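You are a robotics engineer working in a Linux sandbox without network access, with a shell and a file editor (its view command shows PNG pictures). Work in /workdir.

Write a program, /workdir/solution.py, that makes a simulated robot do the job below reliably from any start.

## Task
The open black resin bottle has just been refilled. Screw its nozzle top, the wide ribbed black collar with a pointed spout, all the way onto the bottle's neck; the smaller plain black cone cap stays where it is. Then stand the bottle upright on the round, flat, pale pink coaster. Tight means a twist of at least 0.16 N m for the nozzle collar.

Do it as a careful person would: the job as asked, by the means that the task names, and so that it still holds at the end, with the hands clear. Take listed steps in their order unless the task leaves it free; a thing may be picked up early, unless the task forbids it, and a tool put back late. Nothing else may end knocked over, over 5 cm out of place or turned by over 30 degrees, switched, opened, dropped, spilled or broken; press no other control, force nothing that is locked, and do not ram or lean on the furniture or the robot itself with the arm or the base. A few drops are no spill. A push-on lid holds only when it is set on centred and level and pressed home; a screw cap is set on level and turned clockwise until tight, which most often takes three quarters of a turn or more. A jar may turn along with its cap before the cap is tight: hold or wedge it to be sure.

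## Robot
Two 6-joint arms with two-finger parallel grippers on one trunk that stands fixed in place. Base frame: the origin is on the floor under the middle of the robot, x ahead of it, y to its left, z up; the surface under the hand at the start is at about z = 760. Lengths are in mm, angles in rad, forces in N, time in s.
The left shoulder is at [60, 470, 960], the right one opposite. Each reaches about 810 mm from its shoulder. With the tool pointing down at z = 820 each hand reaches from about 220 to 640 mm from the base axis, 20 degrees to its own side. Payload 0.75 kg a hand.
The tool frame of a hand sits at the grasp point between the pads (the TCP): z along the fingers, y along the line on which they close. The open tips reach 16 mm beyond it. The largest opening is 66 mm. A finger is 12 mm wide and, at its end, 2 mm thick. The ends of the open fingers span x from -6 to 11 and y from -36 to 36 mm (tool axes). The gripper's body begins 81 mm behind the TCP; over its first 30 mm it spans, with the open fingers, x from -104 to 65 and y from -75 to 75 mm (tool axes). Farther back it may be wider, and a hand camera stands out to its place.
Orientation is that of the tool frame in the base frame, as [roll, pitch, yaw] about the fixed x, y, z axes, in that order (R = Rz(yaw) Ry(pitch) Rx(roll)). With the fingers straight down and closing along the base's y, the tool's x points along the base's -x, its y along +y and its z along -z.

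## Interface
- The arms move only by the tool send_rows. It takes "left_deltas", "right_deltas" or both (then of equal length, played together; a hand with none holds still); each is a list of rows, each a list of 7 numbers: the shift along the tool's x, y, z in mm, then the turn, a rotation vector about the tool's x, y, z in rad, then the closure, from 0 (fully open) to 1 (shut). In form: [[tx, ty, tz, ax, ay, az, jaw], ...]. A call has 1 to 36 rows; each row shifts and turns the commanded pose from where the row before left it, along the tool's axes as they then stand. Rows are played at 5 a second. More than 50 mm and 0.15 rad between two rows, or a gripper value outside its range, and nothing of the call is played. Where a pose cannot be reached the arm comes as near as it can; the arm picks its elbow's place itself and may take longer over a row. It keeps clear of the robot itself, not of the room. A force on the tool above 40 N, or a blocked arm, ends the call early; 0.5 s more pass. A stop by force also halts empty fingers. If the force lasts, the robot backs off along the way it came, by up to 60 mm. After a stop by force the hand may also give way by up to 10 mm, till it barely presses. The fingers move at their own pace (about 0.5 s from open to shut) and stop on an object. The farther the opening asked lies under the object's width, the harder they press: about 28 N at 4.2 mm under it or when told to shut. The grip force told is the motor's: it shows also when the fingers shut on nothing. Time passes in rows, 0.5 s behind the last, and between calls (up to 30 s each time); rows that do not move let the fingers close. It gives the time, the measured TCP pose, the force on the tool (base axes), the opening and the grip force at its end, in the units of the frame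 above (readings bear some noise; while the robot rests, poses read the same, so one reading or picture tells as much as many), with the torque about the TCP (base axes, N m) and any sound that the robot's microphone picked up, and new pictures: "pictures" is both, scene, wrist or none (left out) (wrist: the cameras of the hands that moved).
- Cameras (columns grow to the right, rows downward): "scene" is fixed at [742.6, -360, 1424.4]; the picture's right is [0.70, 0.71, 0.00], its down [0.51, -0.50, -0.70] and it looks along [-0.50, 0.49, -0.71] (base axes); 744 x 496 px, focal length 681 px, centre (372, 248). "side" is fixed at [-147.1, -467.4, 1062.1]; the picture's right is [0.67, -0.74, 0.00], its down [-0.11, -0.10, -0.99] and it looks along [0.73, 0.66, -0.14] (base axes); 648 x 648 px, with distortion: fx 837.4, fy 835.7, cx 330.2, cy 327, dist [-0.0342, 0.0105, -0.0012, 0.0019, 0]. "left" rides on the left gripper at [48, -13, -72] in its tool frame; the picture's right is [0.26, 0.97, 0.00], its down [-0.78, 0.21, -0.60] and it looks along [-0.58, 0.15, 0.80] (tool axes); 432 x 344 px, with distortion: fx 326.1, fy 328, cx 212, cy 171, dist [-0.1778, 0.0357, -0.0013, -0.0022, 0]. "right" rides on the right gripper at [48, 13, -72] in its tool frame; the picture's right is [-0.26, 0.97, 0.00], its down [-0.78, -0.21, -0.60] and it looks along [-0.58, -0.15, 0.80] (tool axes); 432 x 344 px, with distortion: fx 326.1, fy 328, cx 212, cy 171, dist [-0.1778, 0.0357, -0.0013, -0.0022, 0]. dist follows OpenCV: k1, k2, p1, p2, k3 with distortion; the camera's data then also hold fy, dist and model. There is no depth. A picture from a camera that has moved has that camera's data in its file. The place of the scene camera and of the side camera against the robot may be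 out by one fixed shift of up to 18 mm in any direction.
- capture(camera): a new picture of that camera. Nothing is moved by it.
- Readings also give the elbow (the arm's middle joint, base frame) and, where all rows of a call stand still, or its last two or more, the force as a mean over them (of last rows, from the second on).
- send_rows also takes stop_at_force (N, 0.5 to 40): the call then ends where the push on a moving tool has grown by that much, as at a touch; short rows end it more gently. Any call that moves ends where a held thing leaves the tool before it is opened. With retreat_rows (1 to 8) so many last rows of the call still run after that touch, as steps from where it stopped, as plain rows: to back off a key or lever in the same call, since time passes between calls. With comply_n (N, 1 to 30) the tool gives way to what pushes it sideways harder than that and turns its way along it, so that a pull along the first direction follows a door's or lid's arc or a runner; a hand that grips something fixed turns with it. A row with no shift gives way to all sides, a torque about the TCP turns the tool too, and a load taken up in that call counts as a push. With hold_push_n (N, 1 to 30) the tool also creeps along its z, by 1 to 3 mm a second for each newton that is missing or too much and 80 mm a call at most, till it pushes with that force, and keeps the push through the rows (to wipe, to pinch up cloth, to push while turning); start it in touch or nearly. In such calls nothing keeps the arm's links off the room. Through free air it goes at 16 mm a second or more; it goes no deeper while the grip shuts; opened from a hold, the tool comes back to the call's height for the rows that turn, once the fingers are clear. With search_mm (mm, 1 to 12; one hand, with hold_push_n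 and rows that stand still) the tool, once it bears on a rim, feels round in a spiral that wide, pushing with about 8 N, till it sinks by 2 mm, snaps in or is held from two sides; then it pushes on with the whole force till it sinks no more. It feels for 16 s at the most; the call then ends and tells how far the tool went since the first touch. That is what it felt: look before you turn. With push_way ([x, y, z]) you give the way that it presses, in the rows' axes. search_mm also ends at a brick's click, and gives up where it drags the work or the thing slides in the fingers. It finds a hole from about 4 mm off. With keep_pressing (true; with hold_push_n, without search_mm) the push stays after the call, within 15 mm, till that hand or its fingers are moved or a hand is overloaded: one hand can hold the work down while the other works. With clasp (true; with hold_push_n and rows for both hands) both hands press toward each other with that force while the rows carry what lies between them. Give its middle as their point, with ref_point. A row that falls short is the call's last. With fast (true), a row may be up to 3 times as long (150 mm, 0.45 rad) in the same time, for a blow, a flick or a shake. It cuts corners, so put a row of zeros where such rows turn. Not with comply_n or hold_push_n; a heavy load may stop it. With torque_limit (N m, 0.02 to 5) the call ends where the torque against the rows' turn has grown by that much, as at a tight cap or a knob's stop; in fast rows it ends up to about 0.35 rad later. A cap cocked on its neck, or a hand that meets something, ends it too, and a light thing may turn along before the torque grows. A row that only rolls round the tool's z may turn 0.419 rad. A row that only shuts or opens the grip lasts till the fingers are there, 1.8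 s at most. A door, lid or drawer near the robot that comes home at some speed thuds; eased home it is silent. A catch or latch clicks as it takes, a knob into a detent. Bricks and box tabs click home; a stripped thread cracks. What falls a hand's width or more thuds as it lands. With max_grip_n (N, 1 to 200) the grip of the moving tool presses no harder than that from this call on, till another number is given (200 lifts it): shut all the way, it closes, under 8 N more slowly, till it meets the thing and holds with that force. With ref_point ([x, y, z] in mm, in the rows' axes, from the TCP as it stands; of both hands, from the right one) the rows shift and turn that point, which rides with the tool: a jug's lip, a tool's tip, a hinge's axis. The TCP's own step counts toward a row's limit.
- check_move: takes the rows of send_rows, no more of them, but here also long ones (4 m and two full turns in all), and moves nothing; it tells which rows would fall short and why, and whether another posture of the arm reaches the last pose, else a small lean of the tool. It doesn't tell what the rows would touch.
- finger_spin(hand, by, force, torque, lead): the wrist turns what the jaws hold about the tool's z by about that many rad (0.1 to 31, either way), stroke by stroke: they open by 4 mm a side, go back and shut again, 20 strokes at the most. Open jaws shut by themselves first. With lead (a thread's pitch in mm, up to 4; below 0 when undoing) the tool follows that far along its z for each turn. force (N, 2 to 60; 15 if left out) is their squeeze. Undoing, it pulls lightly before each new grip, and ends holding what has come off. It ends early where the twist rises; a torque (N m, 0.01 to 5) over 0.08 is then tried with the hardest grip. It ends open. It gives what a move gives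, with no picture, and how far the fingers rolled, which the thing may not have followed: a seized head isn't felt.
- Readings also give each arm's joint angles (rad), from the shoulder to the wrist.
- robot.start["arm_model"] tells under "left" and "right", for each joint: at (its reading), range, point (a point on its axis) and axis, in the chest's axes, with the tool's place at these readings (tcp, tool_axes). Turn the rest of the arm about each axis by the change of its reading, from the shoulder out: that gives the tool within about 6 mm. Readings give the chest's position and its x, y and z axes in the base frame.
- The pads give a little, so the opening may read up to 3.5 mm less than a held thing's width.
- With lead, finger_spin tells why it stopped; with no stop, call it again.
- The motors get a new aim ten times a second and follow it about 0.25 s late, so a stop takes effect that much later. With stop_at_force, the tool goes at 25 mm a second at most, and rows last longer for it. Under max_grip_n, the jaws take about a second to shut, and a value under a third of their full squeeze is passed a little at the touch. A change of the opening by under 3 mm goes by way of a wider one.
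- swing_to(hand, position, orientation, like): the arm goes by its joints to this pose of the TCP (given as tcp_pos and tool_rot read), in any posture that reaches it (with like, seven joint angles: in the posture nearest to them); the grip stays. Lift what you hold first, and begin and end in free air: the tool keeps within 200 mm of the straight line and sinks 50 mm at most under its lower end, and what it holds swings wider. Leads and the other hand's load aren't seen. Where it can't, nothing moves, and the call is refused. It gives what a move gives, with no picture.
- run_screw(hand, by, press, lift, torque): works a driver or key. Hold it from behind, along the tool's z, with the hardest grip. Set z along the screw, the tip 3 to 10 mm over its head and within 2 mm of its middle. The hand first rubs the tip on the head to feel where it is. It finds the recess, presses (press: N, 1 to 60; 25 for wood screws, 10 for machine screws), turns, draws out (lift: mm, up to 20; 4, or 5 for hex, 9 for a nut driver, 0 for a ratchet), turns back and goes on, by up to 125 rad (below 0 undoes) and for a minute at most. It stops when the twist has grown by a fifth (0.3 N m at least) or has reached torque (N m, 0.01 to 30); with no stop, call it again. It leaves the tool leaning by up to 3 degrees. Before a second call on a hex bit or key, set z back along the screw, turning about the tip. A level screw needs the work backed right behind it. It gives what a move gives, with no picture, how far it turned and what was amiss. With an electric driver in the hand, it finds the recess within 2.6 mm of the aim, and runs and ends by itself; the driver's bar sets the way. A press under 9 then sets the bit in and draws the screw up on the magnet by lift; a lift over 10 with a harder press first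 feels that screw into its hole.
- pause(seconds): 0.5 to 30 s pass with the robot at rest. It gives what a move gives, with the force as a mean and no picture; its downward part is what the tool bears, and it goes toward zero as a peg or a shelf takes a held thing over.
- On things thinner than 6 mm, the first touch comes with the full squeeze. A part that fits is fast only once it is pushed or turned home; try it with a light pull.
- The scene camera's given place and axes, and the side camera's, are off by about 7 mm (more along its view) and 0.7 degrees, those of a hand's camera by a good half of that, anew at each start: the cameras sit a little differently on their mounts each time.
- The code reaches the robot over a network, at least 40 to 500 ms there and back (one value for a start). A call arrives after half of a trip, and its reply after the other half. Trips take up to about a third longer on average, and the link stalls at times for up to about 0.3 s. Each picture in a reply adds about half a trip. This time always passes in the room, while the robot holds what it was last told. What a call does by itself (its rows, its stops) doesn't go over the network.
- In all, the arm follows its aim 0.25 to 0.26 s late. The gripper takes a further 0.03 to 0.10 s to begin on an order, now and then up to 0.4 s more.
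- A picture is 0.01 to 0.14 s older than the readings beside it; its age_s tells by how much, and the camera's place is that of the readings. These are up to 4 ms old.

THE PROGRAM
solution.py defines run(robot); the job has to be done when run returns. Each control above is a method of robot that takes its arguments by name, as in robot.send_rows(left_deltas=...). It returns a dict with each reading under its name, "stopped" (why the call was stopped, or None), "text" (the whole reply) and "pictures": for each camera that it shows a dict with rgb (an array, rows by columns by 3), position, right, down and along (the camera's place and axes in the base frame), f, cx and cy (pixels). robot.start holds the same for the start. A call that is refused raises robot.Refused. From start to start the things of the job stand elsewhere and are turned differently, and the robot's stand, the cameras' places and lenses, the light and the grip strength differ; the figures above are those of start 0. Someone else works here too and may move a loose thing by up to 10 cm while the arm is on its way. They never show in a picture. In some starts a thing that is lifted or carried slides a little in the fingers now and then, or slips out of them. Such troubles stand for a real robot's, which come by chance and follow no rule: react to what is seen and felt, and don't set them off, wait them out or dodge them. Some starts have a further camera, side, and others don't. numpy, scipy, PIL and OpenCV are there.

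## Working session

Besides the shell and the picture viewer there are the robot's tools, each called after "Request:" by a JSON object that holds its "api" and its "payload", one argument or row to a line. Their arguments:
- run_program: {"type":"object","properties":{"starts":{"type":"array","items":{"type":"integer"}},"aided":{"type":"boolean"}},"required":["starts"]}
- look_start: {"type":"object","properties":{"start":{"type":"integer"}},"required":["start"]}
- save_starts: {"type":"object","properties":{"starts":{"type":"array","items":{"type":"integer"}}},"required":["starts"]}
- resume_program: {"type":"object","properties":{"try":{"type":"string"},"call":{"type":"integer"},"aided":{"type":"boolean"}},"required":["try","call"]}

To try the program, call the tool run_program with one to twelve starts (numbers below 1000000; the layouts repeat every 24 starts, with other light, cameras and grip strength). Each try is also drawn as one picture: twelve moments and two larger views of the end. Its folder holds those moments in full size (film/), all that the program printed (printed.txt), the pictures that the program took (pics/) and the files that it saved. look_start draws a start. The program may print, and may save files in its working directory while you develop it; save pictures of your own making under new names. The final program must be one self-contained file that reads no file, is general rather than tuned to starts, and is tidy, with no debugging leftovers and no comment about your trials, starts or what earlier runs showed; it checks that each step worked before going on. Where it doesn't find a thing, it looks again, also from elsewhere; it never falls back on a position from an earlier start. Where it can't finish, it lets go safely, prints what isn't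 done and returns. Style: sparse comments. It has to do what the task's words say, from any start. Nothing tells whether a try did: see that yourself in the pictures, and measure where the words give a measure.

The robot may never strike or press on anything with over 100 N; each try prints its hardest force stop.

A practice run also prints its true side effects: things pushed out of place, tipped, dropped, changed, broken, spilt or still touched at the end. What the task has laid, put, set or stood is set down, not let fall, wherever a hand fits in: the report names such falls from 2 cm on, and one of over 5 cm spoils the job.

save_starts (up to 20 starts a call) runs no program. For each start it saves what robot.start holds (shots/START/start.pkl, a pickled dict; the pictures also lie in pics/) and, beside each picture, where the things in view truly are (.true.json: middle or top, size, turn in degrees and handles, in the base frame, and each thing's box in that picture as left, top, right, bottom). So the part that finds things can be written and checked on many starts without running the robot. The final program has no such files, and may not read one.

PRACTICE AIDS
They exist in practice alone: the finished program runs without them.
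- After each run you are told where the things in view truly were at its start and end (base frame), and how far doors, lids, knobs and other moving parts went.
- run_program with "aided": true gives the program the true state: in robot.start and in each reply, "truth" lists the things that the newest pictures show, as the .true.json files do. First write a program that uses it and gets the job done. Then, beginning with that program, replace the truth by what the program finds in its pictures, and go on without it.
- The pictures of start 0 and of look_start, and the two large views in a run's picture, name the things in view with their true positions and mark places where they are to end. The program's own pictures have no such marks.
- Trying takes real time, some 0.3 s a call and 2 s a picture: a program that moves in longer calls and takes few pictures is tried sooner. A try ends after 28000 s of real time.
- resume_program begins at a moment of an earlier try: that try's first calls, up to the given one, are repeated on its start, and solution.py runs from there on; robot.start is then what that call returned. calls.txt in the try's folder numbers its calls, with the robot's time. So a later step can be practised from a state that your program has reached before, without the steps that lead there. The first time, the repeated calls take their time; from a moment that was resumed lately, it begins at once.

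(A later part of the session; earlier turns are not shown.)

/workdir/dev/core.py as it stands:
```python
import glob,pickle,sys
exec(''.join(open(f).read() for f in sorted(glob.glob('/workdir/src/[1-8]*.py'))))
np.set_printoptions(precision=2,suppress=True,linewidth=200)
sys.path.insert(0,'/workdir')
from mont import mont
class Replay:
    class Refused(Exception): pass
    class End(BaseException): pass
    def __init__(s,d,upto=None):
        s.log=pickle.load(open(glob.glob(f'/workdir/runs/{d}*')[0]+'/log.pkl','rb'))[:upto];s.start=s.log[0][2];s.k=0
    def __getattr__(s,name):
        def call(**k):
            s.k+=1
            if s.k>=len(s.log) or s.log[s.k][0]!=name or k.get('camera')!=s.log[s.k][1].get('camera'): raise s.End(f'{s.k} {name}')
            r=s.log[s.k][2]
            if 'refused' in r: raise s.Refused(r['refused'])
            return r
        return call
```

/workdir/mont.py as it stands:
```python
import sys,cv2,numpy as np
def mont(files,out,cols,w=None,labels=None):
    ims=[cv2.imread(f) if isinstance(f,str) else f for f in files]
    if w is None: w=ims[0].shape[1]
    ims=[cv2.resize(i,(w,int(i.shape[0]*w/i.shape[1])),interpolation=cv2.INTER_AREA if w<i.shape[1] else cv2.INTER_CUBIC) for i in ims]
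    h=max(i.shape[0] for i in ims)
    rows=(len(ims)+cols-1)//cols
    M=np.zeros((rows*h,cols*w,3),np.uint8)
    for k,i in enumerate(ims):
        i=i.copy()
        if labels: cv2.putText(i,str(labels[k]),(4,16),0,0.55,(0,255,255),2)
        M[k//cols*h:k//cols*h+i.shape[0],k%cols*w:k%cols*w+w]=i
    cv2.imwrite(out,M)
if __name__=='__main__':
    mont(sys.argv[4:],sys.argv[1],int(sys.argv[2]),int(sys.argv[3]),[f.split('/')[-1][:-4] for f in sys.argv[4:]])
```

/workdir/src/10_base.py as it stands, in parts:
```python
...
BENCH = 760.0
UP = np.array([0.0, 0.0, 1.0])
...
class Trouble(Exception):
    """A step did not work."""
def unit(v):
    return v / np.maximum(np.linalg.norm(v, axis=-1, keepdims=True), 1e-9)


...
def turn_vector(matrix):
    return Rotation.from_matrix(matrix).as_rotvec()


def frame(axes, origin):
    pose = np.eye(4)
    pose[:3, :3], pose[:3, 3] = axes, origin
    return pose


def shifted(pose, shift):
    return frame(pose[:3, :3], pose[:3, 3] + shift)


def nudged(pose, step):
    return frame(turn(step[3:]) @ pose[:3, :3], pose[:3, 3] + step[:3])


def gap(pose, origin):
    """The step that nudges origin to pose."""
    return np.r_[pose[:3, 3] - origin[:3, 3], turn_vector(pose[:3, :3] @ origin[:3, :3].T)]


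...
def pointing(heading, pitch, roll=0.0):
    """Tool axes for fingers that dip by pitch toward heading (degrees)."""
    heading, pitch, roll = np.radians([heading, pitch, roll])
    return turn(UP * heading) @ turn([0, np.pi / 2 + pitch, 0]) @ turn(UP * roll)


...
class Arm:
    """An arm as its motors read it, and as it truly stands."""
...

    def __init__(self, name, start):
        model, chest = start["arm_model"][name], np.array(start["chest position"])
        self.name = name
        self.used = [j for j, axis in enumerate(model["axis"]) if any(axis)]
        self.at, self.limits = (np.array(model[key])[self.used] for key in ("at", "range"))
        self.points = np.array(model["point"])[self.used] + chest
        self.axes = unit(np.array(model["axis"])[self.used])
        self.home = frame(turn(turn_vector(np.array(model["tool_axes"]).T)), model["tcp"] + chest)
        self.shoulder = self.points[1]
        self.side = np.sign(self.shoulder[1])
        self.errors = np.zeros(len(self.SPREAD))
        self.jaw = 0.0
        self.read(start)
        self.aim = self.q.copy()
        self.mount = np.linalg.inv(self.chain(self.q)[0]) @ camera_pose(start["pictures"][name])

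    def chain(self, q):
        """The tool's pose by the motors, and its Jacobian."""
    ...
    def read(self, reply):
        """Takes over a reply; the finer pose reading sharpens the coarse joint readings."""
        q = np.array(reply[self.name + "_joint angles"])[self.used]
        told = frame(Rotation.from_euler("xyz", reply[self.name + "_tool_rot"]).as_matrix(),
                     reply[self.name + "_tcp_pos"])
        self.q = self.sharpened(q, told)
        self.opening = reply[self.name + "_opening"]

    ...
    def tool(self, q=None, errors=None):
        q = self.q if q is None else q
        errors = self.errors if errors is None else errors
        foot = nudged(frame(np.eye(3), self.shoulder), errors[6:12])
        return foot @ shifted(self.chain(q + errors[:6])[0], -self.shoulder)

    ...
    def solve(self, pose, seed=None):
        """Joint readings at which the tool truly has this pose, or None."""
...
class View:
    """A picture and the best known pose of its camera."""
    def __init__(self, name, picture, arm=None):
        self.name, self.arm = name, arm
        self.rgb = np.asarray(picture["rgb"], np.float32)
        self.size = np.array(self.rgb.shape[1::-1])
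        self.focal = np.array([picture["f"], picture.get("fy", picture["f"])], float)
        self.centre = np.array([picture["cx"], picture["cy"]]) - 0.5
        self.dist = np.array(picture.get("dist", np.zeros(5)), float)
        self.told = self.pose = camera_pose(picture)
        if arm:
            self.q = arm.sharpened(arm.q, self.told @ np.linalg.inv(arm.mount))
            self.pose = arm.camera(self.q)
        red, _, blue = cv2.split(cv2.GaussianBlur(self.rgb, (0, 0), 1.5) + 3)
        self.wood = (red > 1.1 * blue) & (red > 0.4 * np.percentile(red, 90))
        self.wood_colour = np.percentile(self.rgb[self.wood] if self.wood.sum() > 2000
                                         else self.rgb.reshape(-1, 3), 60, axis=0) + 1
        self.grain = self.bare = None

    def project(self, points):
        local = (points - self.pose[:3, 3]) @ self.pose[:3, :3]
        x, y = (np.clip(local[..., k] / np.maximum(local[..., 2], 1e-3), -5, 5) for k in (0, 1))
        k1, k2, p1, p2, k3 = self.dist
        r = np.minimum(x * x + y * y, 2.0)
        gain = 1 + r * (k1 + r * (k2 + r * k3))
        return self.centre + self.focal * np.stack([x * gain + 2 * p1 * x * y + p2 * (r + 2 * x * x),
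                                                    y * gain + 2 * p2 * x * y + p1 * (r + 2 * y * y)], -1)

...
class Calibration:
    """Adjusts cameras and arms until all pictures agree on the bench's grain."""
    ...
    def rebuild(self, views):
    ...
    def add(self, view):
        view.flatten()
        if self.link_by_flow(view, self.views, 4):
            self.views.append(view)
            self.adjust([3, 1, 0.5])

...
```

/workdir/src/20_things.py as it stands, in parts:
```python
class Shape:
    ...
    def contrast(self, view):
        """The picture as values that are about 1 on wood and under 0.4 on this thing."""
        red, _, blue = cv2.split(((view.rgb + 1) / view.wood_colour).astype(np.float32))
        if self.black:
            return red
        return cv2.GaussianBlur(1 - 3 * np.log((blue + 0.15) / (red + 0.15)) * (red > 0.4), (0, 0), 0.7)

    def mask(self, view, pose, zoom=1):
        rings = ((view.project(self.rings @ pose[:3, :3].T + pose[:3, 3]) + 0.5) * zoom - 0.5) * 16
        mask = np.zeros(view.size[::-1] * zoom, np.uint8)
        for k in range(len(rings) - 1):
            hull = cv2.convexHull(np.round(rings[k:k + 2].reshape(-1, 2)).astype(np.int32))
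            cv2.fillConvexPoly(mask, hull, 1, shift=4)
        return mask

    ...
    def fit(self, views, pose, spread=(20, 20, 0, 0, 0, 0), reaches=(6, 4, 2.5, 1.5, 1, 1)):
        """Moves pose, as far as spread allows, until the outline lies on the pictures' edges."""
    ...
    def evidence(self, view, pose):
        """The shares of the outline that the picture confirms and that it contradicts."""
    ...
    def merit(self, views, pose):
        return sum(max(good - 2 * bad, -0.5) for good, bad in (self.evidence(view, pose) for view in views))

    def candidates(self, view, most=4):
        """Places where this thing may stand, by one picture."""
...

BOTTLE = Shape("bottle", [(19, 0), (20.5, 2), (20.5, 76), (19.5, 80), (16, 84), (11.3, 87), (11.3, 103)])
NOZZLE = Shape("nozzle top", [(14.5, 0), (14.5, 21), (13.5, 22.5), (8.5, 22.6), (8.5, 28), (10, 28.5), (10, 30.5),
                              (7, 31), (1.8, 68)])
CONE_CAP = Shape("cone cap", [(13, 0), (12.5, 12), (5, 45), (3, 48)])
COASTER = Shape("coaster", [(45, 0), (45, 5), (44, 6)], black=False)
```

View /workdir/v/s0.png

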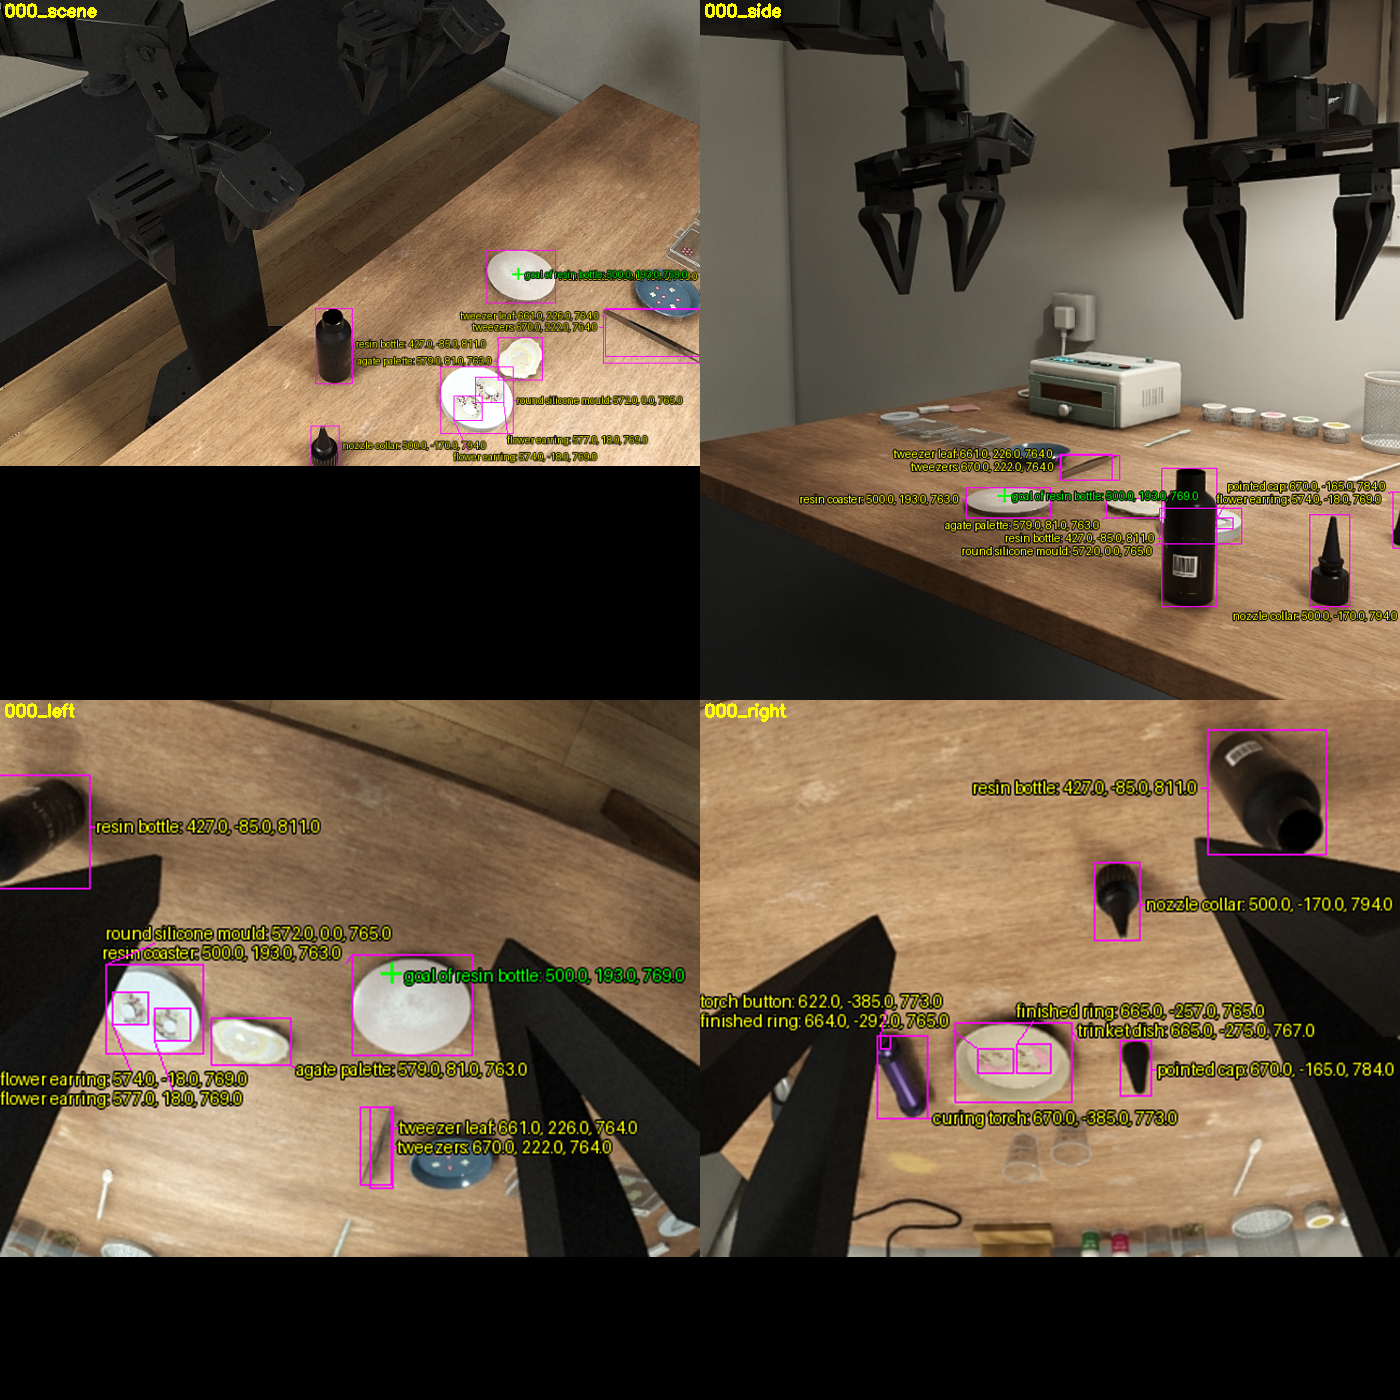

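```bash
cd /workdir && grep surprise runs/004_start0/printed.txt runs/004_start10/printed.txt | cut -c1-220; cat dev/geo.py | head -50; python3 - <<'E'
import pickle
L=pickle.load(open('/workdir/runs/004_start0/log.pkl','rb'))
r=L[1][2]
print(r['text'][:3000]); print(r.keys())
print(L[0][2]['truth'][:4])
print(L[0][2]['arm_model']['left'])
print(L[2][2].keys())
E
```

```text
runs/004_start0/printed.txt:left surprise [ 0.42 -0.07 -0.5   0.03 -0.09 -0.02] q [ 0.65  0.35  2.17 -0.06 -0.61 -2.65] lag [ 1.03  3.86 -1.38 -1.15  8.97 -2.11] 51.2
runs/004_start0/printed.txt:left surprise [ 0.25  0.19 -0.08  0.04 -0.06  0.02] q [ 0.73  0.12  2.39 -0.07 -0.5   2.42] lag [-1.79 32.01  1.14 -0.44 -3.3   0.05] 58.1
runs/004_start0/printed.txt:left surprise [0. 0. 0. 0. 0. 0.] q [ 0.65  0.27  2.32 -0.07 -0.68 -0.02] lag [-1.67  5.12  8.83 -9.56  2.43  8.92] 63.2
runs/004_start0/printed.txt:left surprise [-0.24 -0.13 -0.04  0.01 -0.01  0.04] q [ 0.68  0.32  1.53 -0.07  1.37 -0.01] lag [-2.88  3.72 11.57 -0.86 -1.53  1.76] 68.0
runs/004_start0/printed.txt:left surprise [ 0.08  0.23  0.56 -0.   -0.01  0.05] q [ 0.55  0.45  1.7  -0.07  1.07 -0.01] lag [ 2.33 33.43  3.84 -3.16 -0.89  3.46] 76.2
runs/004_start0/printed.txt:left surprise [ 0.23 -0.2  -0.15  0.02 -0.02 -0.01] q [ 0.55  0.51  1.72 -0.07  0.98 -0.01] lag [-0.09  6.34  8.26 -0.26  0.76  2.11] 83.6
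runs/004_start0/printed.txt:left surprise [ 0.04  0.18  0.31  0.02 -0.    0.  ] q [ 0.53  0.36  1.9  -0.07  0.95 -0.02] lag [ 0.65 24.95  6.18  0.66  4.88 -2.95] 91.0
runs/004_start0/printed.txt:left surprise [ 0.22 -0.03  0.04  0.03 -0.   -0.  ] q [ 0.53  0.17  1.73 -0.07  1.3  -0.01] lag [-0.32 23.85 -0.85 -0.39  1.1   1.75] 99.6
runs/004_start0/printed.txt:right surprise [ 0.29  0.26 -0.25  0.03 -0.07 -0.04] q [ 0.62  0.33  2.19  0.06 -0.68  2.7 ] lag [-2.89  3.78 -1.81 -1.55  7.9   4.6 ] 104.7
runs/004_start0/printed.txt:right surprise [-0.03  0.22  0.06  0.01 -0.01  0.04] q [ 0.71  0.1   2.41  0.07 -0.56 -2.37] lag [-0.56 31.72 -1.21  5.71  1.15 -3.03] 112.1
runs/004_start0/printed.txt:right surprise [0. 0. 0. 0. 0. 0.] q [ 0.63  0.25  2.34  0.07 -0.74  0.07] lag [ 4.51  2.88 12.26  3.66  4.5  -5.16] 117.5
runs/004_start0/printed.txt:right surprise [ 0.24  0.08 -0.07  0.02  0.03  0.02] q [0.66 0.29 1.57 0.06 1.3  0.08] lag [ 0.09  3.5  15.1  -2.33 -5.49  3.81] 122.2
runs/004_start0/printed.txt:right surprise [ 0.24  0.19 -0.21 -0.02 -0.04 -0.02] q [0.53 0.41 1.72 0.06 1.02 0.08] lag [-2.81  9.92  7.22 -0.79  5.76 -1.56] 130.9
runs/004_start0/printed.txt:right surprise [ 0.02  0.23 -0.07 -0.02 -0.   -0.01] q [0.53 0.49 1.76 0.07 0.9  0.07] lag [-0.27 18.78  0.77 -0.42  5.11 -2.28] 138.0
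runs/004_start0/printed.txt:right surprise [-0.14 -0.22 -0.01 -0.02  0.04  0.01] q [0.5  0.34 1.93 0.07 0.87 0.07] lag [-3.59 24.45 13.96 -0.27 -5.82 -4.72] 145.9
runs/004_start0/printed.txt:right surprise [ 0.27  0.22 -0.21  0.03 -0.06  0.03] q [0.5  0.14 1.76 0.07 1.24 0.07] lag [-1.88 33.03  1.43  2.85 -3.    0.04] 154.8
runs/004_start10/printed.txt:left surprise [ 0.49 -0.56  0.17  0.01  0.   -0.03] q [ 0.66  0.33  2.19 -0.01 -0.71 -2.63] lag [-2.97  2.66 -2.09 -0.43  9.82  0.97] 52.0
runs/004_start10/printed.txt:left surprise [-0.18  0.34 -0.22  0.02 -0.03  0.05] q [ 0.75  0.11  2.41  0.   -0.59  2.41] lag [ 0.38 30.19 -1.81  8.15  2.45 -8.2 ] 59.2
runs/004_start10/printed.txt:left surprise [0. 0. 0. 0. 0. 0.] q [ 0.67  0.26  2.34 -0.01 -0.77 -0.01] lag [ 2.49  2.18 12.39  0.29  9.33  2.07] 64.5
runs/004_start10/printed.txt:left surprise [-0.27 -0.34  0.11  0.02 -0.02  0.01] q [ 0.69  0.3   1.56 -0.04  1.27  0.01] lag [-1.24  4.59 13.29 -1.06 -1.56 -1.78] 69.6
runs/004_start10/printed.txt:left surprise [-0.04 -0.13 -0.07 -0.01 -0.01 -0.02] q [ 0.56  0.42  1.72 -0.04  0.98  0.01] lag [-1.05 14.12  3.53 -2.    1.59 -2.69] 78.4
runs/004_start10/printed.txt:left surprise [-0.19  0.08 -0.09 -0.03  0.   -0.02] q [ 0.55  0.5   1.75 -0.04  0.88  0.02] lag [ 1.    8.56  7.    0.16  7.32 -3.28] 85.9
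runs/004_start10/printed.txt:left surprise [-0.26  0.03  0.09 -0.03 -0.   -0.02] q [ 0.53  0.34  1.92 -0.04  0.85  0.02] lag [-3.02 18.62  6.66 -1.66  7.35  4.15] 93.3
runs/004_start10/printed.txt:left surprise [-0.11 -0.11  0.14  0.02 -0.04  0.03] q [ 0.53  0.15  1.75 -0.04  1.21  0.01] lag [-1.19 15.95  3.54  4.71  3.03 -2.98] 101.9
runs/004_start10/printed.txt:right surprise [ 0.39 -0.34  0.32 -0.06 -0.07 -0.13] q [ 0.6   0.33  2.17  0.03 -0.66  2.61] lag [-1.12  4.14 -0.96 -4.72  5.55  1.33] 107.7
runs/004_start10/printed.txt:right surprise [-0.19  0.01  0.23 -0.01  0.01  0.06] q [ 0.69  0.11  2.39  0.02 -0.55 -2.43] lag [-2.59 32.77 -2.27 -0.32  2.3   4.15] 114.9
runs/004_start10/printed.txt:right surprise [0. 0. 0. 0. 0. 0.] q [ 0.61  0.26  2.32  0.03 -0.72 -0.  ] lag [ 0.91  0.43 11.03 -3.85 10.76  2.4 ] 120.0
runs/004_start10/printed.txt:right surprise [-0.17 -0.48  0.16  0.01  0.03 -0.01] q [ 0.64  0.31  1.54  0.07  1.32 -0.05] lag [-1.59  6.42  8.98 -2.27  0.21  1.22] 125.2
runs/004_start10/printed.txt:right surprise [-0.08 -0.37 -0.08 -0.05  0.01 -0.03] q [ 0.51  0.43  1.7   0.07  1.03 -0.05] lag [ 1.36 18.99  5.08 -4.74  4.63  5.89] 134.2
runs/004_start10/printed.txt:right surprise [ 0.11  0.05 -0.35 -0.01 -0.02  0.01] q [ 0.51  0.5   1.73  0.07  0.93 -0.05] lag [-0.07  8.35  7.96 -5.64  1.14  3.65] 141.9
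runs/004_start10/printed.txt:right surprise [-0.34 -0.41  0.04  0.    0.05 -0.03] q [ 0.48  0.35  1.9   0.07  0.89 -0.05] lag [-0.26 25.78  7.94 -5.48 -3.35  2.35] 149.7
runs/004_start10/printed.txt:right surprise [-0.24 -0.63  0.12 -0.01  0.01 -0.03] q [ 0.48  0.16  1.74  0.08  1.25 -0.05] lag [ 2.2  30.83 -1.6  -0.04  0.51  1.11] 158.6
import numpy as np, cv2
from scipy.optimize import least_squares
from scipy.spatial.transform import Rotation as Ro
TABLE=760.
def rot(v): return cv2.Rodrigues(np.asarray(v,float))[0]
def rotvec(R): return Ro.from_matrix(R).as_rotvec()
class View:
    def __init__(s,p):
        s.rgb=np.asarray(p['rgb']);s.h,s.w=s.rgb.shape[:2]
        s.K=np.array([[p['f'],0,p['cx']-.5],[0,p.get('fy',p['f']),p['cy']-.5],[0,0,1.]])
        s.dist=np.array(p.get('dist',np.zeros(5)),float)
        s.R=s.R0=Ro.from_matrix(np.array([p['right'],p['down'],p['along']]).T).as_matrix()
        s.t=s.t0=np.array(p['position'],float)
    def project(s,P,R=None,t=None):
        c=(P-(s.t if t is None else t))@(s.R if R is None else R)
        z=np.maximum(c[...,2],1e-3);x=c[...,0]/z;y=c[...,1]/z
        r=np.minimum(x*x+y*y,2.0);k1,k2,p1,p2,k3=s.dist
        g=1+r*(k1+r*(k2+r*k3))
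        x,y=np.clip(x,-5,5),np.clip(y,-5,5)
        return np.stack([s.K[0,0]*(x*g+2*p1*x*y+p2*(r+2*x*x))+s.K[0,2],s.K[1,1]*(y*g+p1*(r+2*y*y)+2*p2*x*y)+s.K[1,2]],-1)
    def rays(s,uv):
        n=cv2.undistortPointsIter(np.asarray(uv,float).reshape(-1,1,2),s.K,s.dist,None,None,(3,20,1e-6)).reshape(-1,2)
        return np.c_[n,np.ones(len(n))]
def ground(d,R,t,z=TABLE):
    w=d@R.T
    return t+w*((z-t[2])/w[:,2:3])
X0,Y0,NX,NY=150,-650,800,1200
G=np.stack([*np.meshgrid(X0+np.arange(NX),Y0+np.arange(NY)),np.full((NY,NX),TABLE)],-1).astype(np.float32)
def rectify(v):
    uv=v.project(G).astype(np.float32)
    rgb=cv2.GaussianBlur(v.rgb.astype(np.float32),(0,0),1.5)+3
    ok=((rgb[...,0]>1.12*rgb[...,2])&(rgb[...,0]>50)).astype(np.uint8)
    ok=cv2.erode(ok,np.ones((9,9),np.uint8))
    m=cv2.remap(ok,uv,None,cv2.INTER_NEAREST)
    m&=(np.linalg.norm(G-v.t,axis=-1)<3*(v.t[2]-TABLE))
    g=np.log(cv2.remap(v.rgb.astype(np.float32).mean(2),uv,None,cv2.INTER_CUBIC).clip(0)+5)
    mf=m.astype(np.float32)
    b=lambda a,s:cv2.GaussianBlur(a*mf,(0,0),s)/(cv2.GaussianBlur(mf,(0,0),s)+1e-4)
    d=b(g,0.8)-b(g,6)
    d=d/np.sqrt(b(d*d,12)+1e-5)*mf
    return d,m
clock: 2.5
left_tcp_pos: [302.4, 297.3, 1019.5]
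left_tool_rot: [-3.134, -0.091, 2.791]
left_contact_force: [10.4, -7.8, 1.1]
left_mean force: [9.46, -7.61, 1.79]
left_torque: [-0.19, -0.23, 0.02]
left_opening: 66.0
left_gripper_force: 0.0
left_joint angles: [0.599, -0.136, 0.0, 1.864, 0.03, 1.501, 0.244]
left_elbow: [75.0, 459.9, 1264.9]
right_tcp_pos: [303.6, -297.9, 1018.1]
right_tool_rot: [-3.142, -0.089, -2.791]
right_contact_force: [9.0, 6.4, 1.0]
right_mean force: [9.2, 7.57, 1.16]
right_torque: [0.14, -0.38, -0.02]
right_opening: 66.0
right_gripper_force: 0.0
right_joint angles: [0.6, -0.133, 0.0, 1.864, 0.021, 1.496, 0.246]
right_elbow: [76.0, -459.1, 1265.0]
left joints allow a turn about the tool's z of: [3.142, -2.793]
right joints allow a turn about the tool's z of: [2.793, -3.316]
chest position: [0.0, 0.0, 959.9]
chest axes: [[1.0, 0.0, 0.0], [0.0, 1.0, 0.0], [0.0, 0.0, 1.0]]
dict_keys(['stopped', 'text', 'clock', 'left_tcp_pos', 'left_tool_rot', 'left_contact_force', 'left_mean force', 'left_torque', 'left_opening', 'left_gripper_force', 'left_joint angles', 'left_elbow', 'right_tcp_pos', 'right_tool_rot', 'right_contact_force', 'right_mean force', 'right_torque', 'right_opening', 'right_gripper_force', 'right_joint angles', 'right_elbow', "left joints allow a turn about the tool's z of", "right joints allow a turn about the tool's z of", 'chest position', 'chest axes', 'truth', 'pictures'])
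[{'name': 'resin bottle', 'centre': [427.0, -85.0, 811.0], 'size': [41.0, 41.0, 103.0], 'yaw': 18.0, 'tilt': 0, 'foot_top_z': [760.0, 863.0]}, {'name': 'resin coaster', 'centre': [500.0, 193.0, 763.0], 'size': [90.0, 90.0, 6.0], 'yaw': -74.0, 'tilt': 0, 'foot_top_z': [760.0, 766.0]}, {'name': 'nozzle collar', 'centre': [500.0, -170.0, 794.0], 'size': [29.0, 29.0, 68.0], 'yaw': -90.0, 'tilt': 0, 'foot_top_z': [760.0, 828.0]}, {'name': 'agate palette', 'centre': [579.0, 81.0, 763.0], 'size': [65.0, 45.0, 7.0], 'yaw': -90.0, 'tilt': 0, 'foot_top_z': [760.0, 767.0]}]
{'at': [0.91438, 0.33999, 0.0, 1.272, 0.00087, 1.5427, 0.91141], 'range': [[-3.05433, 3.05433], [-1.81514, 1.22173], [0.0, 0.0], [0.03491, 3.10669], [-3.05433, 3.05433], [-1.8326, 2.19911], [-3.05433, 3.05433]], 'point': [[60.0, 470.0, -48.0], [60.0, 470.0, 0.0], [60.0, 470.0, 0.0], [155.3, 346.3, 263.0], [277.3, 188.0, 254.7], [338.2, 108.8, 250.6], [337.3, 109.8, 145.9]], 'axis': [[0.0, 0.0, -1.0], [0.7922, 0.6102, 0.0], [0.0, 0.0, 0.0], [0.7922, 0.6102, 0.0], [-0.6097, 0.7916, 0.0412], [0.7922, 0.6103, -0.0009], [0.0088, -0.0099, 0.9999]], 'slides': [False, False, False, False, False, False, False], 'tcp': [336.6, 110.8, 50.9], 'tool_axes': [[-1.0, 0.0022, 0.008], [0.0022, 0.9999, 0.0098], [-0.008, 0.0099, -0.9999]]}
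dict_keys(['stopped', 'text', 'taken', 'truth', 'pictures'])
```

```bash
cd /workdir && head -12 runs/004_start0/calls.txt | cut -c1-200; ls runs/004_start0 runs/004_start0/film; cat > dev/t8.py <<'E'
from core import *
ims=[]
for d in ('004_start0','004_start10'):
    V=pickle.load(open(f'/workdir/dev/{d}.pkl','rb'))
    print([v.name for v in V])
    for v in [V[i] for i in (0,2,4,6,8,12)]:
        red,_,blue=cv2.split(cv2.GaussianBlur(v.rgb,(0,0),1.5)+3)
        warmth=np.log(red/blue); m=(v.wood&(warmth>0.7*np.median(warmth[v.wood]))).astype(np.float32)
        small=cv2.resize(np.dstack([v.rgb*m[...,None],m]),None,fx=.125,fy=.125,interpolation=cv2.INTER_AREA)
        small=cv2.GaussianBlur(small,(0,0),4)+0.01*np.r_[v.wood_colour,1]
        loc=cv2.resize(small[...,:3]/small[...,3:],tuple(v.size))
        c=(loc[...,2]/(cv2.GaussianBlur(v.rgb[...,2],(0,0),.7)+1))**2
        ims+=[v.rgb[...,::-1].astype(np.uint8),cv2.applyColorMap(np.clip(c*200,0,255).astype(np.uint8),cv2.COLORMAP_JET)]
mont(ims,'/workdir/v/a.png',6,320)
E
cd dev && python3 t8.py
```

```text
1 2.5 s send_rows
2 2.6 s capture
3 2.8 s capture
4 6.5 s send_rows
5 6.6 s capture
6 6.8 s capture
7 10.7 s send_rows
8 10.8 s capture
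9 11.0 s capture
10 13.8 s send_rows
11 13.9 s capture
12 14.1 s capture
runs/004_start0:
calls.txt
film
film.png
log.pkl
pics
printed.txt
solution.py

runs/004_start0/film:
00_0s.png
01_14s.png
02_50s.png
03_57s.png
04_64s.png
05_79s.png
06_96s.png
07_111s.png
08_118s.png
09_127s.png
10_142s.png
11_155s.png
['scene', 'right', 'left', 'side', 'left', 'right', 'left', 'right', 'left', 'right', 'left', 'right', 'left', 'right', 'left', 'right', 'left', 'left', 'left', 'left', 'left', 'left', 'left', 'right', 'right', 'right', 'right', 'right', 'right', 'right']
['scene', 'right', 'left', 'side', 'left', 'right', 'left', 'right', 'left', 'right', 'left', 'right', 'left', 'right', 'left', 'right', 'left', 'left', 'left', 'left', 'left', 'left', 'left', 'right', 'right', 'right', 'right', 'right', 'right', 'right']
```

View /workdir/v/a.png

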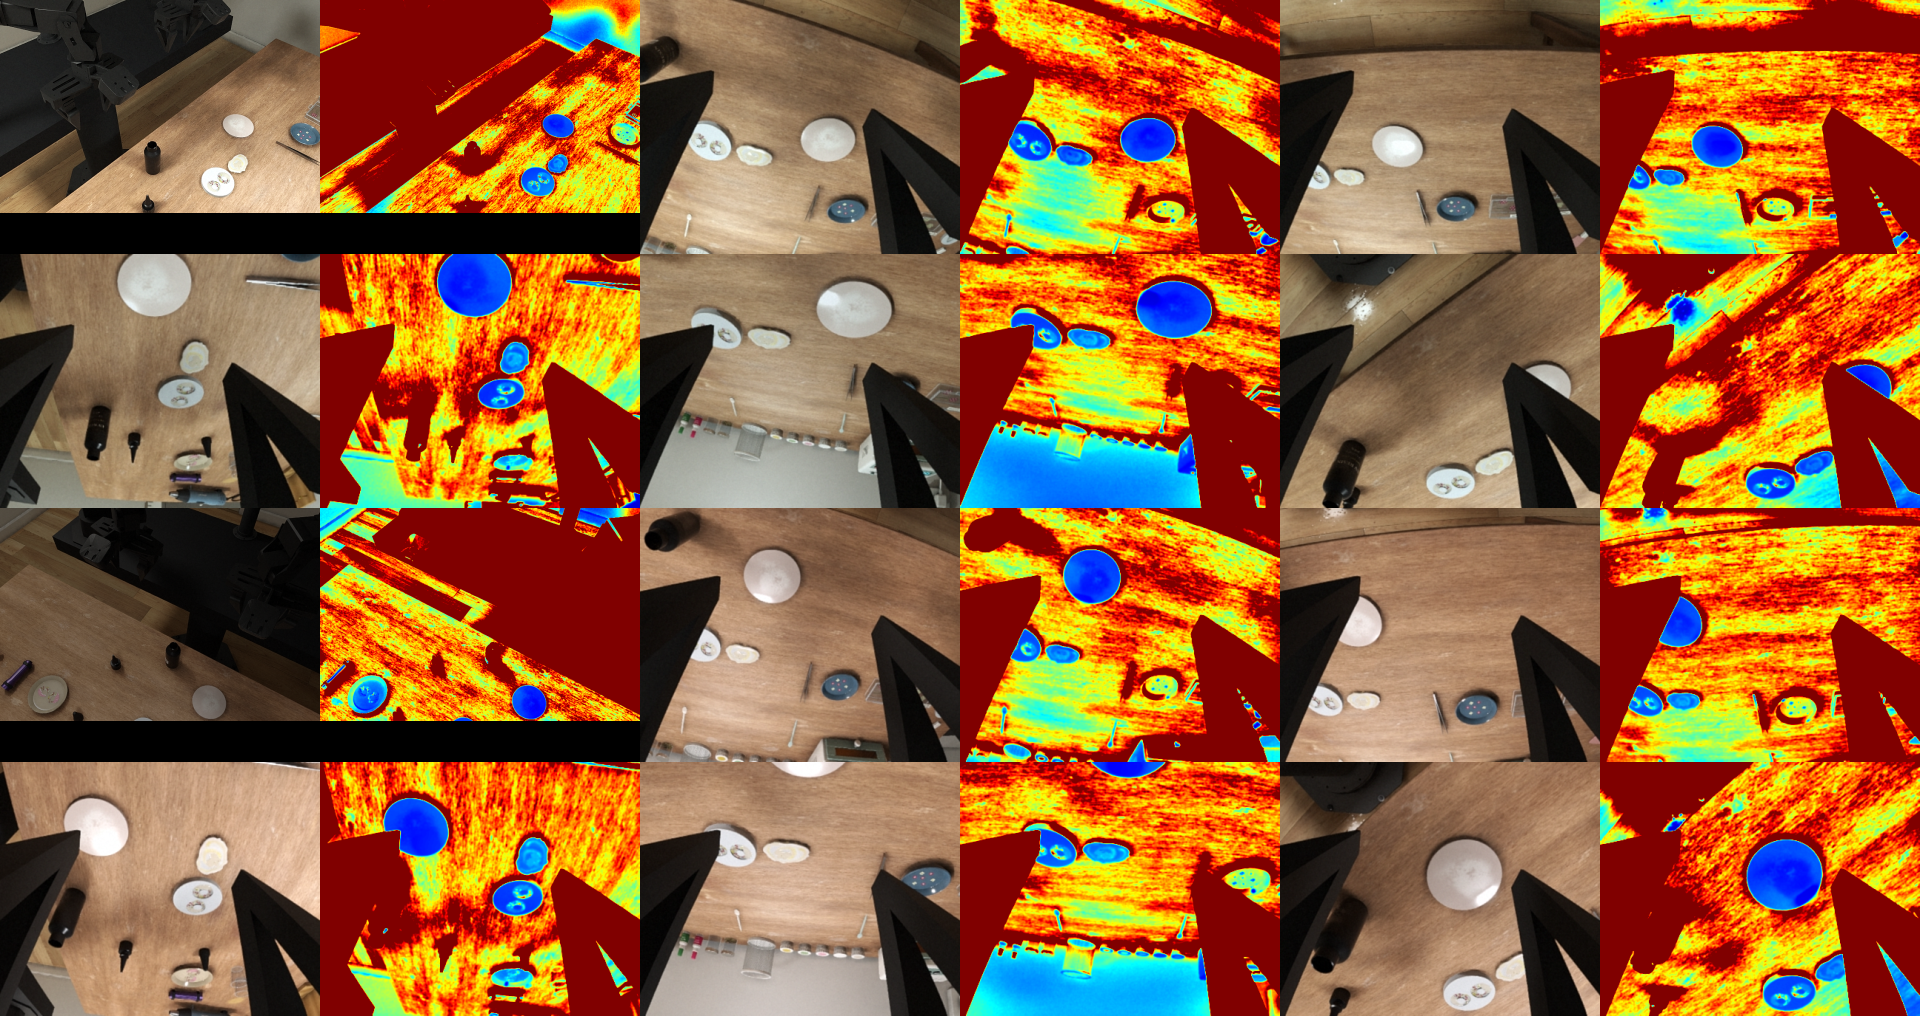

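```bash
cd /workdir && python3 - <<'E'
import re
p='src/10_base.py';s=open(p).read()
old=s[s.index("        self.wood_colour = np.percentile"):s.index("        self.grain = self.bare = None")]
new='''        self.dark, self.pale = self.contrasts(np.log(red / blue))
'''
s=s.replace(old,new)
s=s.replace('''    def project(self, points):
''','''    def contrasts(self, warmth):
        """Two images that are about 1 on wood, and under 0.4 on black and on pale things."""
        wood = self.wood if self.wood.sum() > 2000 else np.ones_like(self.wood)
        usual = np.percentile(self.rgb[wood], 60, axis=0) + 1
        wood = wood & (warmth > 0.7 * np.median(warmth[wood]))
        blue = cv2.GaussianBlur(self.rgb[..., 2], (0, 0), 0.7) + 1
        sums = cv2.resize(np.dstack([blue * wood, wood]), None, fx=1 / 8, fy=1 / 8, interpolation=cv2.INTER_AREA)
        sums = cv2.GaussianBlur(sums, (0, 0), 4) + [0.01 * usual[2], 0.01]
        nearby = cv2.resize(sums[..., 0] / sums[..., 1], tuple(self.size))
        dark = (self.rgb[..., 0] + 1) / usual[0]
        pale = np.where(dark < 0.25, 0.5, np.minimum(nearby / blue, 1.1) ** 2)
        return dark.astype(np.float32), pale.astype(np.float32)

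    def project(self, points):
''')
s=s.replace("        self.aim = self.q.copy()\n","        self.aim, self.lag = self.q.copy(), self.LAG.copy()\n")
s=s.replace('''
    def __init__(self, name, start):
        model''','''    # How far each joint rests off its aim after turning forward, and how much more after turning back.
    LAG = np.array([-1.5, 3, 1, -1.5, -3, -2]) / 1000
    PLAY = np.array([3.5, 35, 12, 4, 7, 5]) / 1000

    def __init__(self, name, start):
        model''')
open(p,'w').write(s)
p='src/20_things.py';s=open(p).read()
old=s[s.index('        """The picture as values'):s.index("    def mask(")]
s=s.replace(old,"        return view.dark if self.black else view.pale\n\n")
s=s.replace('[(45, 0), (45, 5), (44, 6)]','[(44.7, 4.5), (44.7, 6)]')
s=s.replace('''

BOTTLE =''','''
    def search(self, views):
        """The standing pose that these pictures support best, and its merit."""
        found = []
        for view in views:
            for pose in self.candidates(view):
                pose = self.fit([view], pose, reaches=(4, 2, 1))
                found.append((self.merit([view], pose), pose))
        poses = []
        for _, pose in sorted(found, key=lambda pair: -pair[0]):
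            if len(poses) < 4 and all(np.linalg.norm(pose - other) > 8 for other in poses):
                poses.append(self.fit(views, pose, reaches=(3, 1.5, 1)))
        return max(((pose, self.merit(views, pose)) for pose in poses), key=lambda pair: pair[1], default=(None, 0))


BOTTLE =''')
open(p,'w').write(s)
E
cat > src/30_rig.py <<'E'


class Rig:
    """Moves the arms by their true poses and takes pictures."""

    BACK_OFF = Arm.PLAY + np.array([8, 20, 8, 12, 12, 10]) / 1000

    def __init__(self, robot):
        self.robot, self.reply = robot, robot.start
        self.arms = {name: Arm(name, robot.start) for name in ("left", "right")}
        self.calibration = Calibration(list(self.arms.values()))
        self.first = {name: View(name, picture, self.arms.get(name))
                      for name, picture in robot.start["pictures"].items()}
        self.fixed = [name for name in self.first if name not in self.arms]

    def look(self, name, calibrate=True):
        view = View(name, self.robot.capture(camera=name)["pictures"][name], self.arms.get(name))
        if not view.arm:
            view.pose = self.first[name].pose
        elif calibrate:
            self.calibration.add(view)
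        return view

    def take(self, reply):
        self.reply = reply
        for arm in self.arms.values():
            arm.read(reply)
        return reply

    @staticmethod
    def rows(arm, aims):
        rows = []
        for aim in aims:
            way = gap(arm.chain(aim)[0], arm.chain(arm.aim)[0])
            count = int(max(np.linalg.norm(way[:3]) / 48, np.linalg.norm(way[3:]) / 0.145)) + 1
            for between in np.linspace(arm.aim, aim, count + 1)[1:]:
                step = np.linalg.inv(arm.chain(arm.aim)[0]) @ arm.chain(between)[0]
                rows.append(np.round([*step[:3, 3], *turn_vector(step[:3, :3]), arm.jaw], 7).tolist())
                arm.aim = between
        return rows

    def play(self, paths, **options):
        """Sends each arm's aim through its joint values; tells whether all rows were played."""
        length = 0
        rows = {arm: self.rows(arm, aims) for arm, aims in paths.items()}
        length = max(map(len, rows.values()))
        rows = {arm.name + "_deltas": own + [[0] * 6 + [arm.jaw]] * (length - len(own)) for arm, own in rows.items()}
        for first in range(0, length, 36):
            reply = self.take(self.robot.send_rows(**{key: own[first:first + 36] for key, own in rows.items()},
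                                                   **options))
            if reply["stopped"] or any("out of reach" in key for key in reply):
                for arm in paths:
                    arm.aim = arm.q.copy()
                return False
        return True

    @staticmethod
    def lead(arm, path):
        """Aims that lead each joint along its path by as much as it lags."""
        q, lag, aims = arm.q, arm.q - arm.aim, []
        for target in path:
            q, lag = target, np.clip(lag - 6 * (target - q), arm.lag, arm.lag + arm.PLAY)
            aims.append(q - lag)
        return aims

    def line(self, arm, poses, step):
        """Aims that carry the tool straight through these true poses."""
        q, path = arm.q, []
        for pose in poses:
            origin = arm.tool(q)
            way = gap(pose, origin)
            count = int(max(np.linalg.norm(way[:3]) / step, np.linalg.norm(way[3:]) / 0.11)) + 1
            for share in np.arange(1, count + 1) / count:
                q = arm.solve(nudged(origin, way * share), q)
                if q is None:
                    raise Trouble(f"the {arm.name} hand cannot reach {np.round(pose[:3, 3])}")
                path.append(q)
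        return self.lead(arm, path)

    def drive(self, arm, aims, **options):
        if not self.play({arm: aims}, **options):
            raise Trouble(f"the {arm.name} hand was stopped: {self.reply['stopped'] or 'out of reach'}")

    def move(self, arm, *poses, step=20, **options):
        self.drive(arm, self.line(arm, poses, step), **options)

    def settle(self, arm, q, within=0.7, tries=6):
        """Backs off and comes again, all joints turning forward, until the tool rests where q puts it."""
        for attempt in range(tries):
            self.drive(arm, [q - arm.lag - self.BACK_OFF * share for share in (.5, 1, 1, .8, .6, .4, .2, 0, 0)])
            arm.lag += (arm.q - q) / (1.2 + 0.6 * attempt)
            miss = gap(arm.tool(), arm.tool(q))
            print('   settle', arm.name, miss * [1, 1, 1, 57, 57, 57], (arm.q - arm.aim) * 1000)  # DEBUG
            if np.linalg.norm(miss * [1, 1, 0.4, 30, 30, 10]) < within * (1 + 0.15 * attempt):
                return True
        return False

    def swing(self, arm, q):
        pose, like = arm.chain(q)[0], np.zeros(7)
        like[arm.used] = q
        reply = self.take(self.robot.swing_to(
            hand=arm.name, position=pose[:3, 3].tolist(), like=like.tolist(),
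            orientation=Rotation.from_matrix(pose[:3, :3]).as_euler("xyz").tolist()))
        arm.aim, arm.lag = arm.q.copy() if reply["stopped"] else q, arm.LAG.copy()

    def grip(self, arm, opening, **options):
        arm.jaw = 1 - opening / 66
        self.drive(arm, [arm.aim] * 3, **options)
E
cat > src/90_debug.py <<'E'


import pickle as _pk, time as _tm, traceback as _tb, os as _os
np.set_printoptions(precision=2, suppress=True, linewidth=200)
class _Log:
    def __init__(s, robot):
        s.r = robot; s.Refused = robot.Refused; s.old = []; s.truth = {}
        if robot.start['clock'] > 0:
            d, n = open('/workdir/dev/resume.txt').read().split()
            s.old = _pk.load(open(f'/workdir/runs/{d}/log.pkl', 'rb'))[:int(n) + 1]
        s.start = s.old[0][2] if s.old else robot.start
        s.log = [('start', {}, s.start)]
    def __getattr__(s, name):
        def call(**k):
            try:
                if len(s.log) < len(s.old):
                    o = s.old[len(s.log)]; r = o[2]
                    assert o[0] == name and o[1].get('camera') == k.get('camera'), (len(s.log), o[0], name)
                    if 'refused' in r: raise s.Refused(r['refused'])
                else: r = getattr(s.r, name)(**k)
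            except s.Refused as e:
                s.log.append((name, k, {'refused': str(e)})); print('  REFUSED', name, e); raise
            s.log.append((name, k, r))
            known = ('text','clock','tcp_pos','tool_rot','contact_force','mean force','_torque','_opening','gripper_force','joint angles','_elbow','joints allow','chest ','truth','pictures','taken')
            x = {a: b for a, b in r.items() if b and not any(w in a for w in known)}
            if x: print('  #%d' % (len(s.log) - 1), name, r.get('clock'), x)
            for t in r.get('truth') or []:
                if t['name'] in ('resin bottle', 'nozzle collar', 'resin coaster') and s.truth.get(t['name']) != t:
                    s.truth[t['name']] = t; print('  #%d TRUE' % (len(s.log) - 1), *[v for a, v in t.items() if a != 'size'])
            return r
        return call
def dbg(*a): print('#%d' % (len(_L.log) - 1), *a)
_run = run
def run(robot):
    global _L
    _L = _Log(robot); t = _tm.time(); c = _tm.process_time()
    try: _run(_L)
    except Exception: print(_tb.format_exc())
    finally:
        _pk.dump(_L.log, open('log.pkl', 'wb')); print('calls %d real %.0f cpu %.0f' % (len(_L.log) - 1, _tm.time() - t, _tm.process_time() - c))
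E
cat > dev/exp3.py <<'E'

SURVEY = [((300, 300, 1020), 20, 95, 0), ((500, 260, 980), 100, 85, 0), ((380, 160, 950), 15, 65, 0),
          ((420, 200, 1050), -30, 100, 0), ((330, 170, 960), 55, 100, 0), ((480, 200, 980), 33, 55, 130)]
D = np.array([1, 1, 1, 57.3, 57.3, 57.3])
def state(rig, arm, tag=''):
    r = rig.reply; n = arm.name
    dbg(tag, n, 't', r['clock'], 'tcp', arm.tool()[:3, 3], 'q6 %.3f' % arm.q[5], 'lag', (arm.q - arm.aim) * 1000, 'F', r[n + '_contact_force'], 'T', r[n + '_torque'], 'open', arm.opening, r[n + '_gripper_force'])
def prelude(robot):
    rig = Rig(robot); L, R = rig.arms['left'], rig.arms['right']
    views = list(rig.first.values())
    for (x, y, z), heading, pitch, roll in SURVEY:
        paths = {}
        for arm in rig.arms.values():
            pose = frame(pointing(-arm.side * heading, pitch, -arm.side * roll), [x, arm.side * y, z])
            p = rig.line(arm, [pose], 30); paths[arm] = p + p[-1:] * 2
        rig.play(paths)
        views += [rig.look(n, False) for n in rig.arms]
    rig.calibration.rebuild(views)
    P = {}
    for s in (BOTTLE, NOZZLE, COASTER):
        P[s], m = s.search(views); dbg(s.name, P[s][:3, 3], m)
    rig.keep = K = {}
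    def looks(tag):
        K[tag] = [rig.look(n) for n in ('left', 'right', 'scene', 'side')]
        return K[tag]
    b, n = P[BOTTLE][:3, 3], P[NOZZLE][:3, 3]
    top = lambda p, z, roll=0: frame(pointing(R.heading(p), 90, roll), [p[0], p[1], BENCH + z])
    rig.swing(R, R.solve(top(n + [-60, -60, 0], 190)))
    def side(p, back, up):
        a = pointing(L.heading(p), 12, 0); f = unit(a[:, 2] * [1, 1, 0])
        return frame(a, p - back * f + (66 + up) * UP)
    rig.swing(L, L.solve(side(b, 70, 110)))
    rig.move(L, side(b, 70, 5)); state(rig, L)
    P[BOTTLE] = BOTTLE.fit(looks('before'), P[BOTTLE]); b = P[BOTTLE][:3, 3]; dbg(b, [BOTTLE.evidence(v, P[BOTTLE]) for v in K['before']])
    rig.move(L, side(b, 4, 5), step=6); state(rig, L)
    rig.settle(L, L.solve(side(b, 4, 0), L.q), 1.0); looks('around')
    rig.grip(L, 0, max_grip_n=25); state(rig, L, 'held')
    P[BOTTLE] = BOTTLE.fit(looks('held'), P[BOTTLE], (5, 5, 0.3, .03, .03, 0)); dbg(P[BOTTLE][:3, 2:].T * [[57], [1]], [BOTTLE.evidence(v, P[BOTTLE]) for v in K['held']])
    rig.move(R, top(n, 105))
    P[NOZZLE] = NOZZLE.fit(looks('over nozzle'), P[NOZZLE]); n = P[NOZZLE][:3, 3]; dbg(n, [NOZZLE.evidence(v, P[NOZZLE]) for v in K['over nozzle']])
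    rig.move(R, top(n, 25), step=10); state(rig, R)
    rig.settle(R, R.solve(top(n, 19), R.q)); looks('at nozzle')
    rig.grip(R, 0, max_grip_n=20); state(rig, R, 'held'); looks('nozzle held')
    rig.move(R, top(n, 60), step=8); state(rig, R)
    rig.move(R, top(n, 150), step=15); state(rig, R); looks('lifted')
    mouth = (P[BOTTLE] @ [0, 0, 103, 1])[:3]
    rig.move(R, top(mouth, 145, -90), step=15); state(rig, R); looks('over neck')
    q = R.solve(top(mouth, 122, -90), R.q)
    rig.settle(R, q - [0, .012, 0, 0, 0, 0], 0.5); looks('hover'); state(rig, R)
    return rig, L, R, looks, top, mouth, P
def run(robot):
    rig, L, R, looks, top, mouth, P = prelude(robot)
    try:
        for k in range(10):
            a = R.aim + [0, .006, 0, 0, 0, 0] if k < 3 else R.solve(shifted(R.tool(R.aim), -2.5 * UP), R.aim)
            rig.drive(R, [(a + R.aim) / 2, a, a, a]); state(rig, R, 'down')
            if R.tool()[2, 3] - R.tool(R.aim + R.lag)[2, 3] > 6: break
        looks('seated')
    finally: _pk.dump(rig.keep, open('keep.pkl', 'wb'))
E
cat src/[123]*.py dev/exp3.py src/90_debug.py > solution.py; df -h /workdir | tail -1
```

```text
/dev/vda        252G  1.8G   80G   3% /
```

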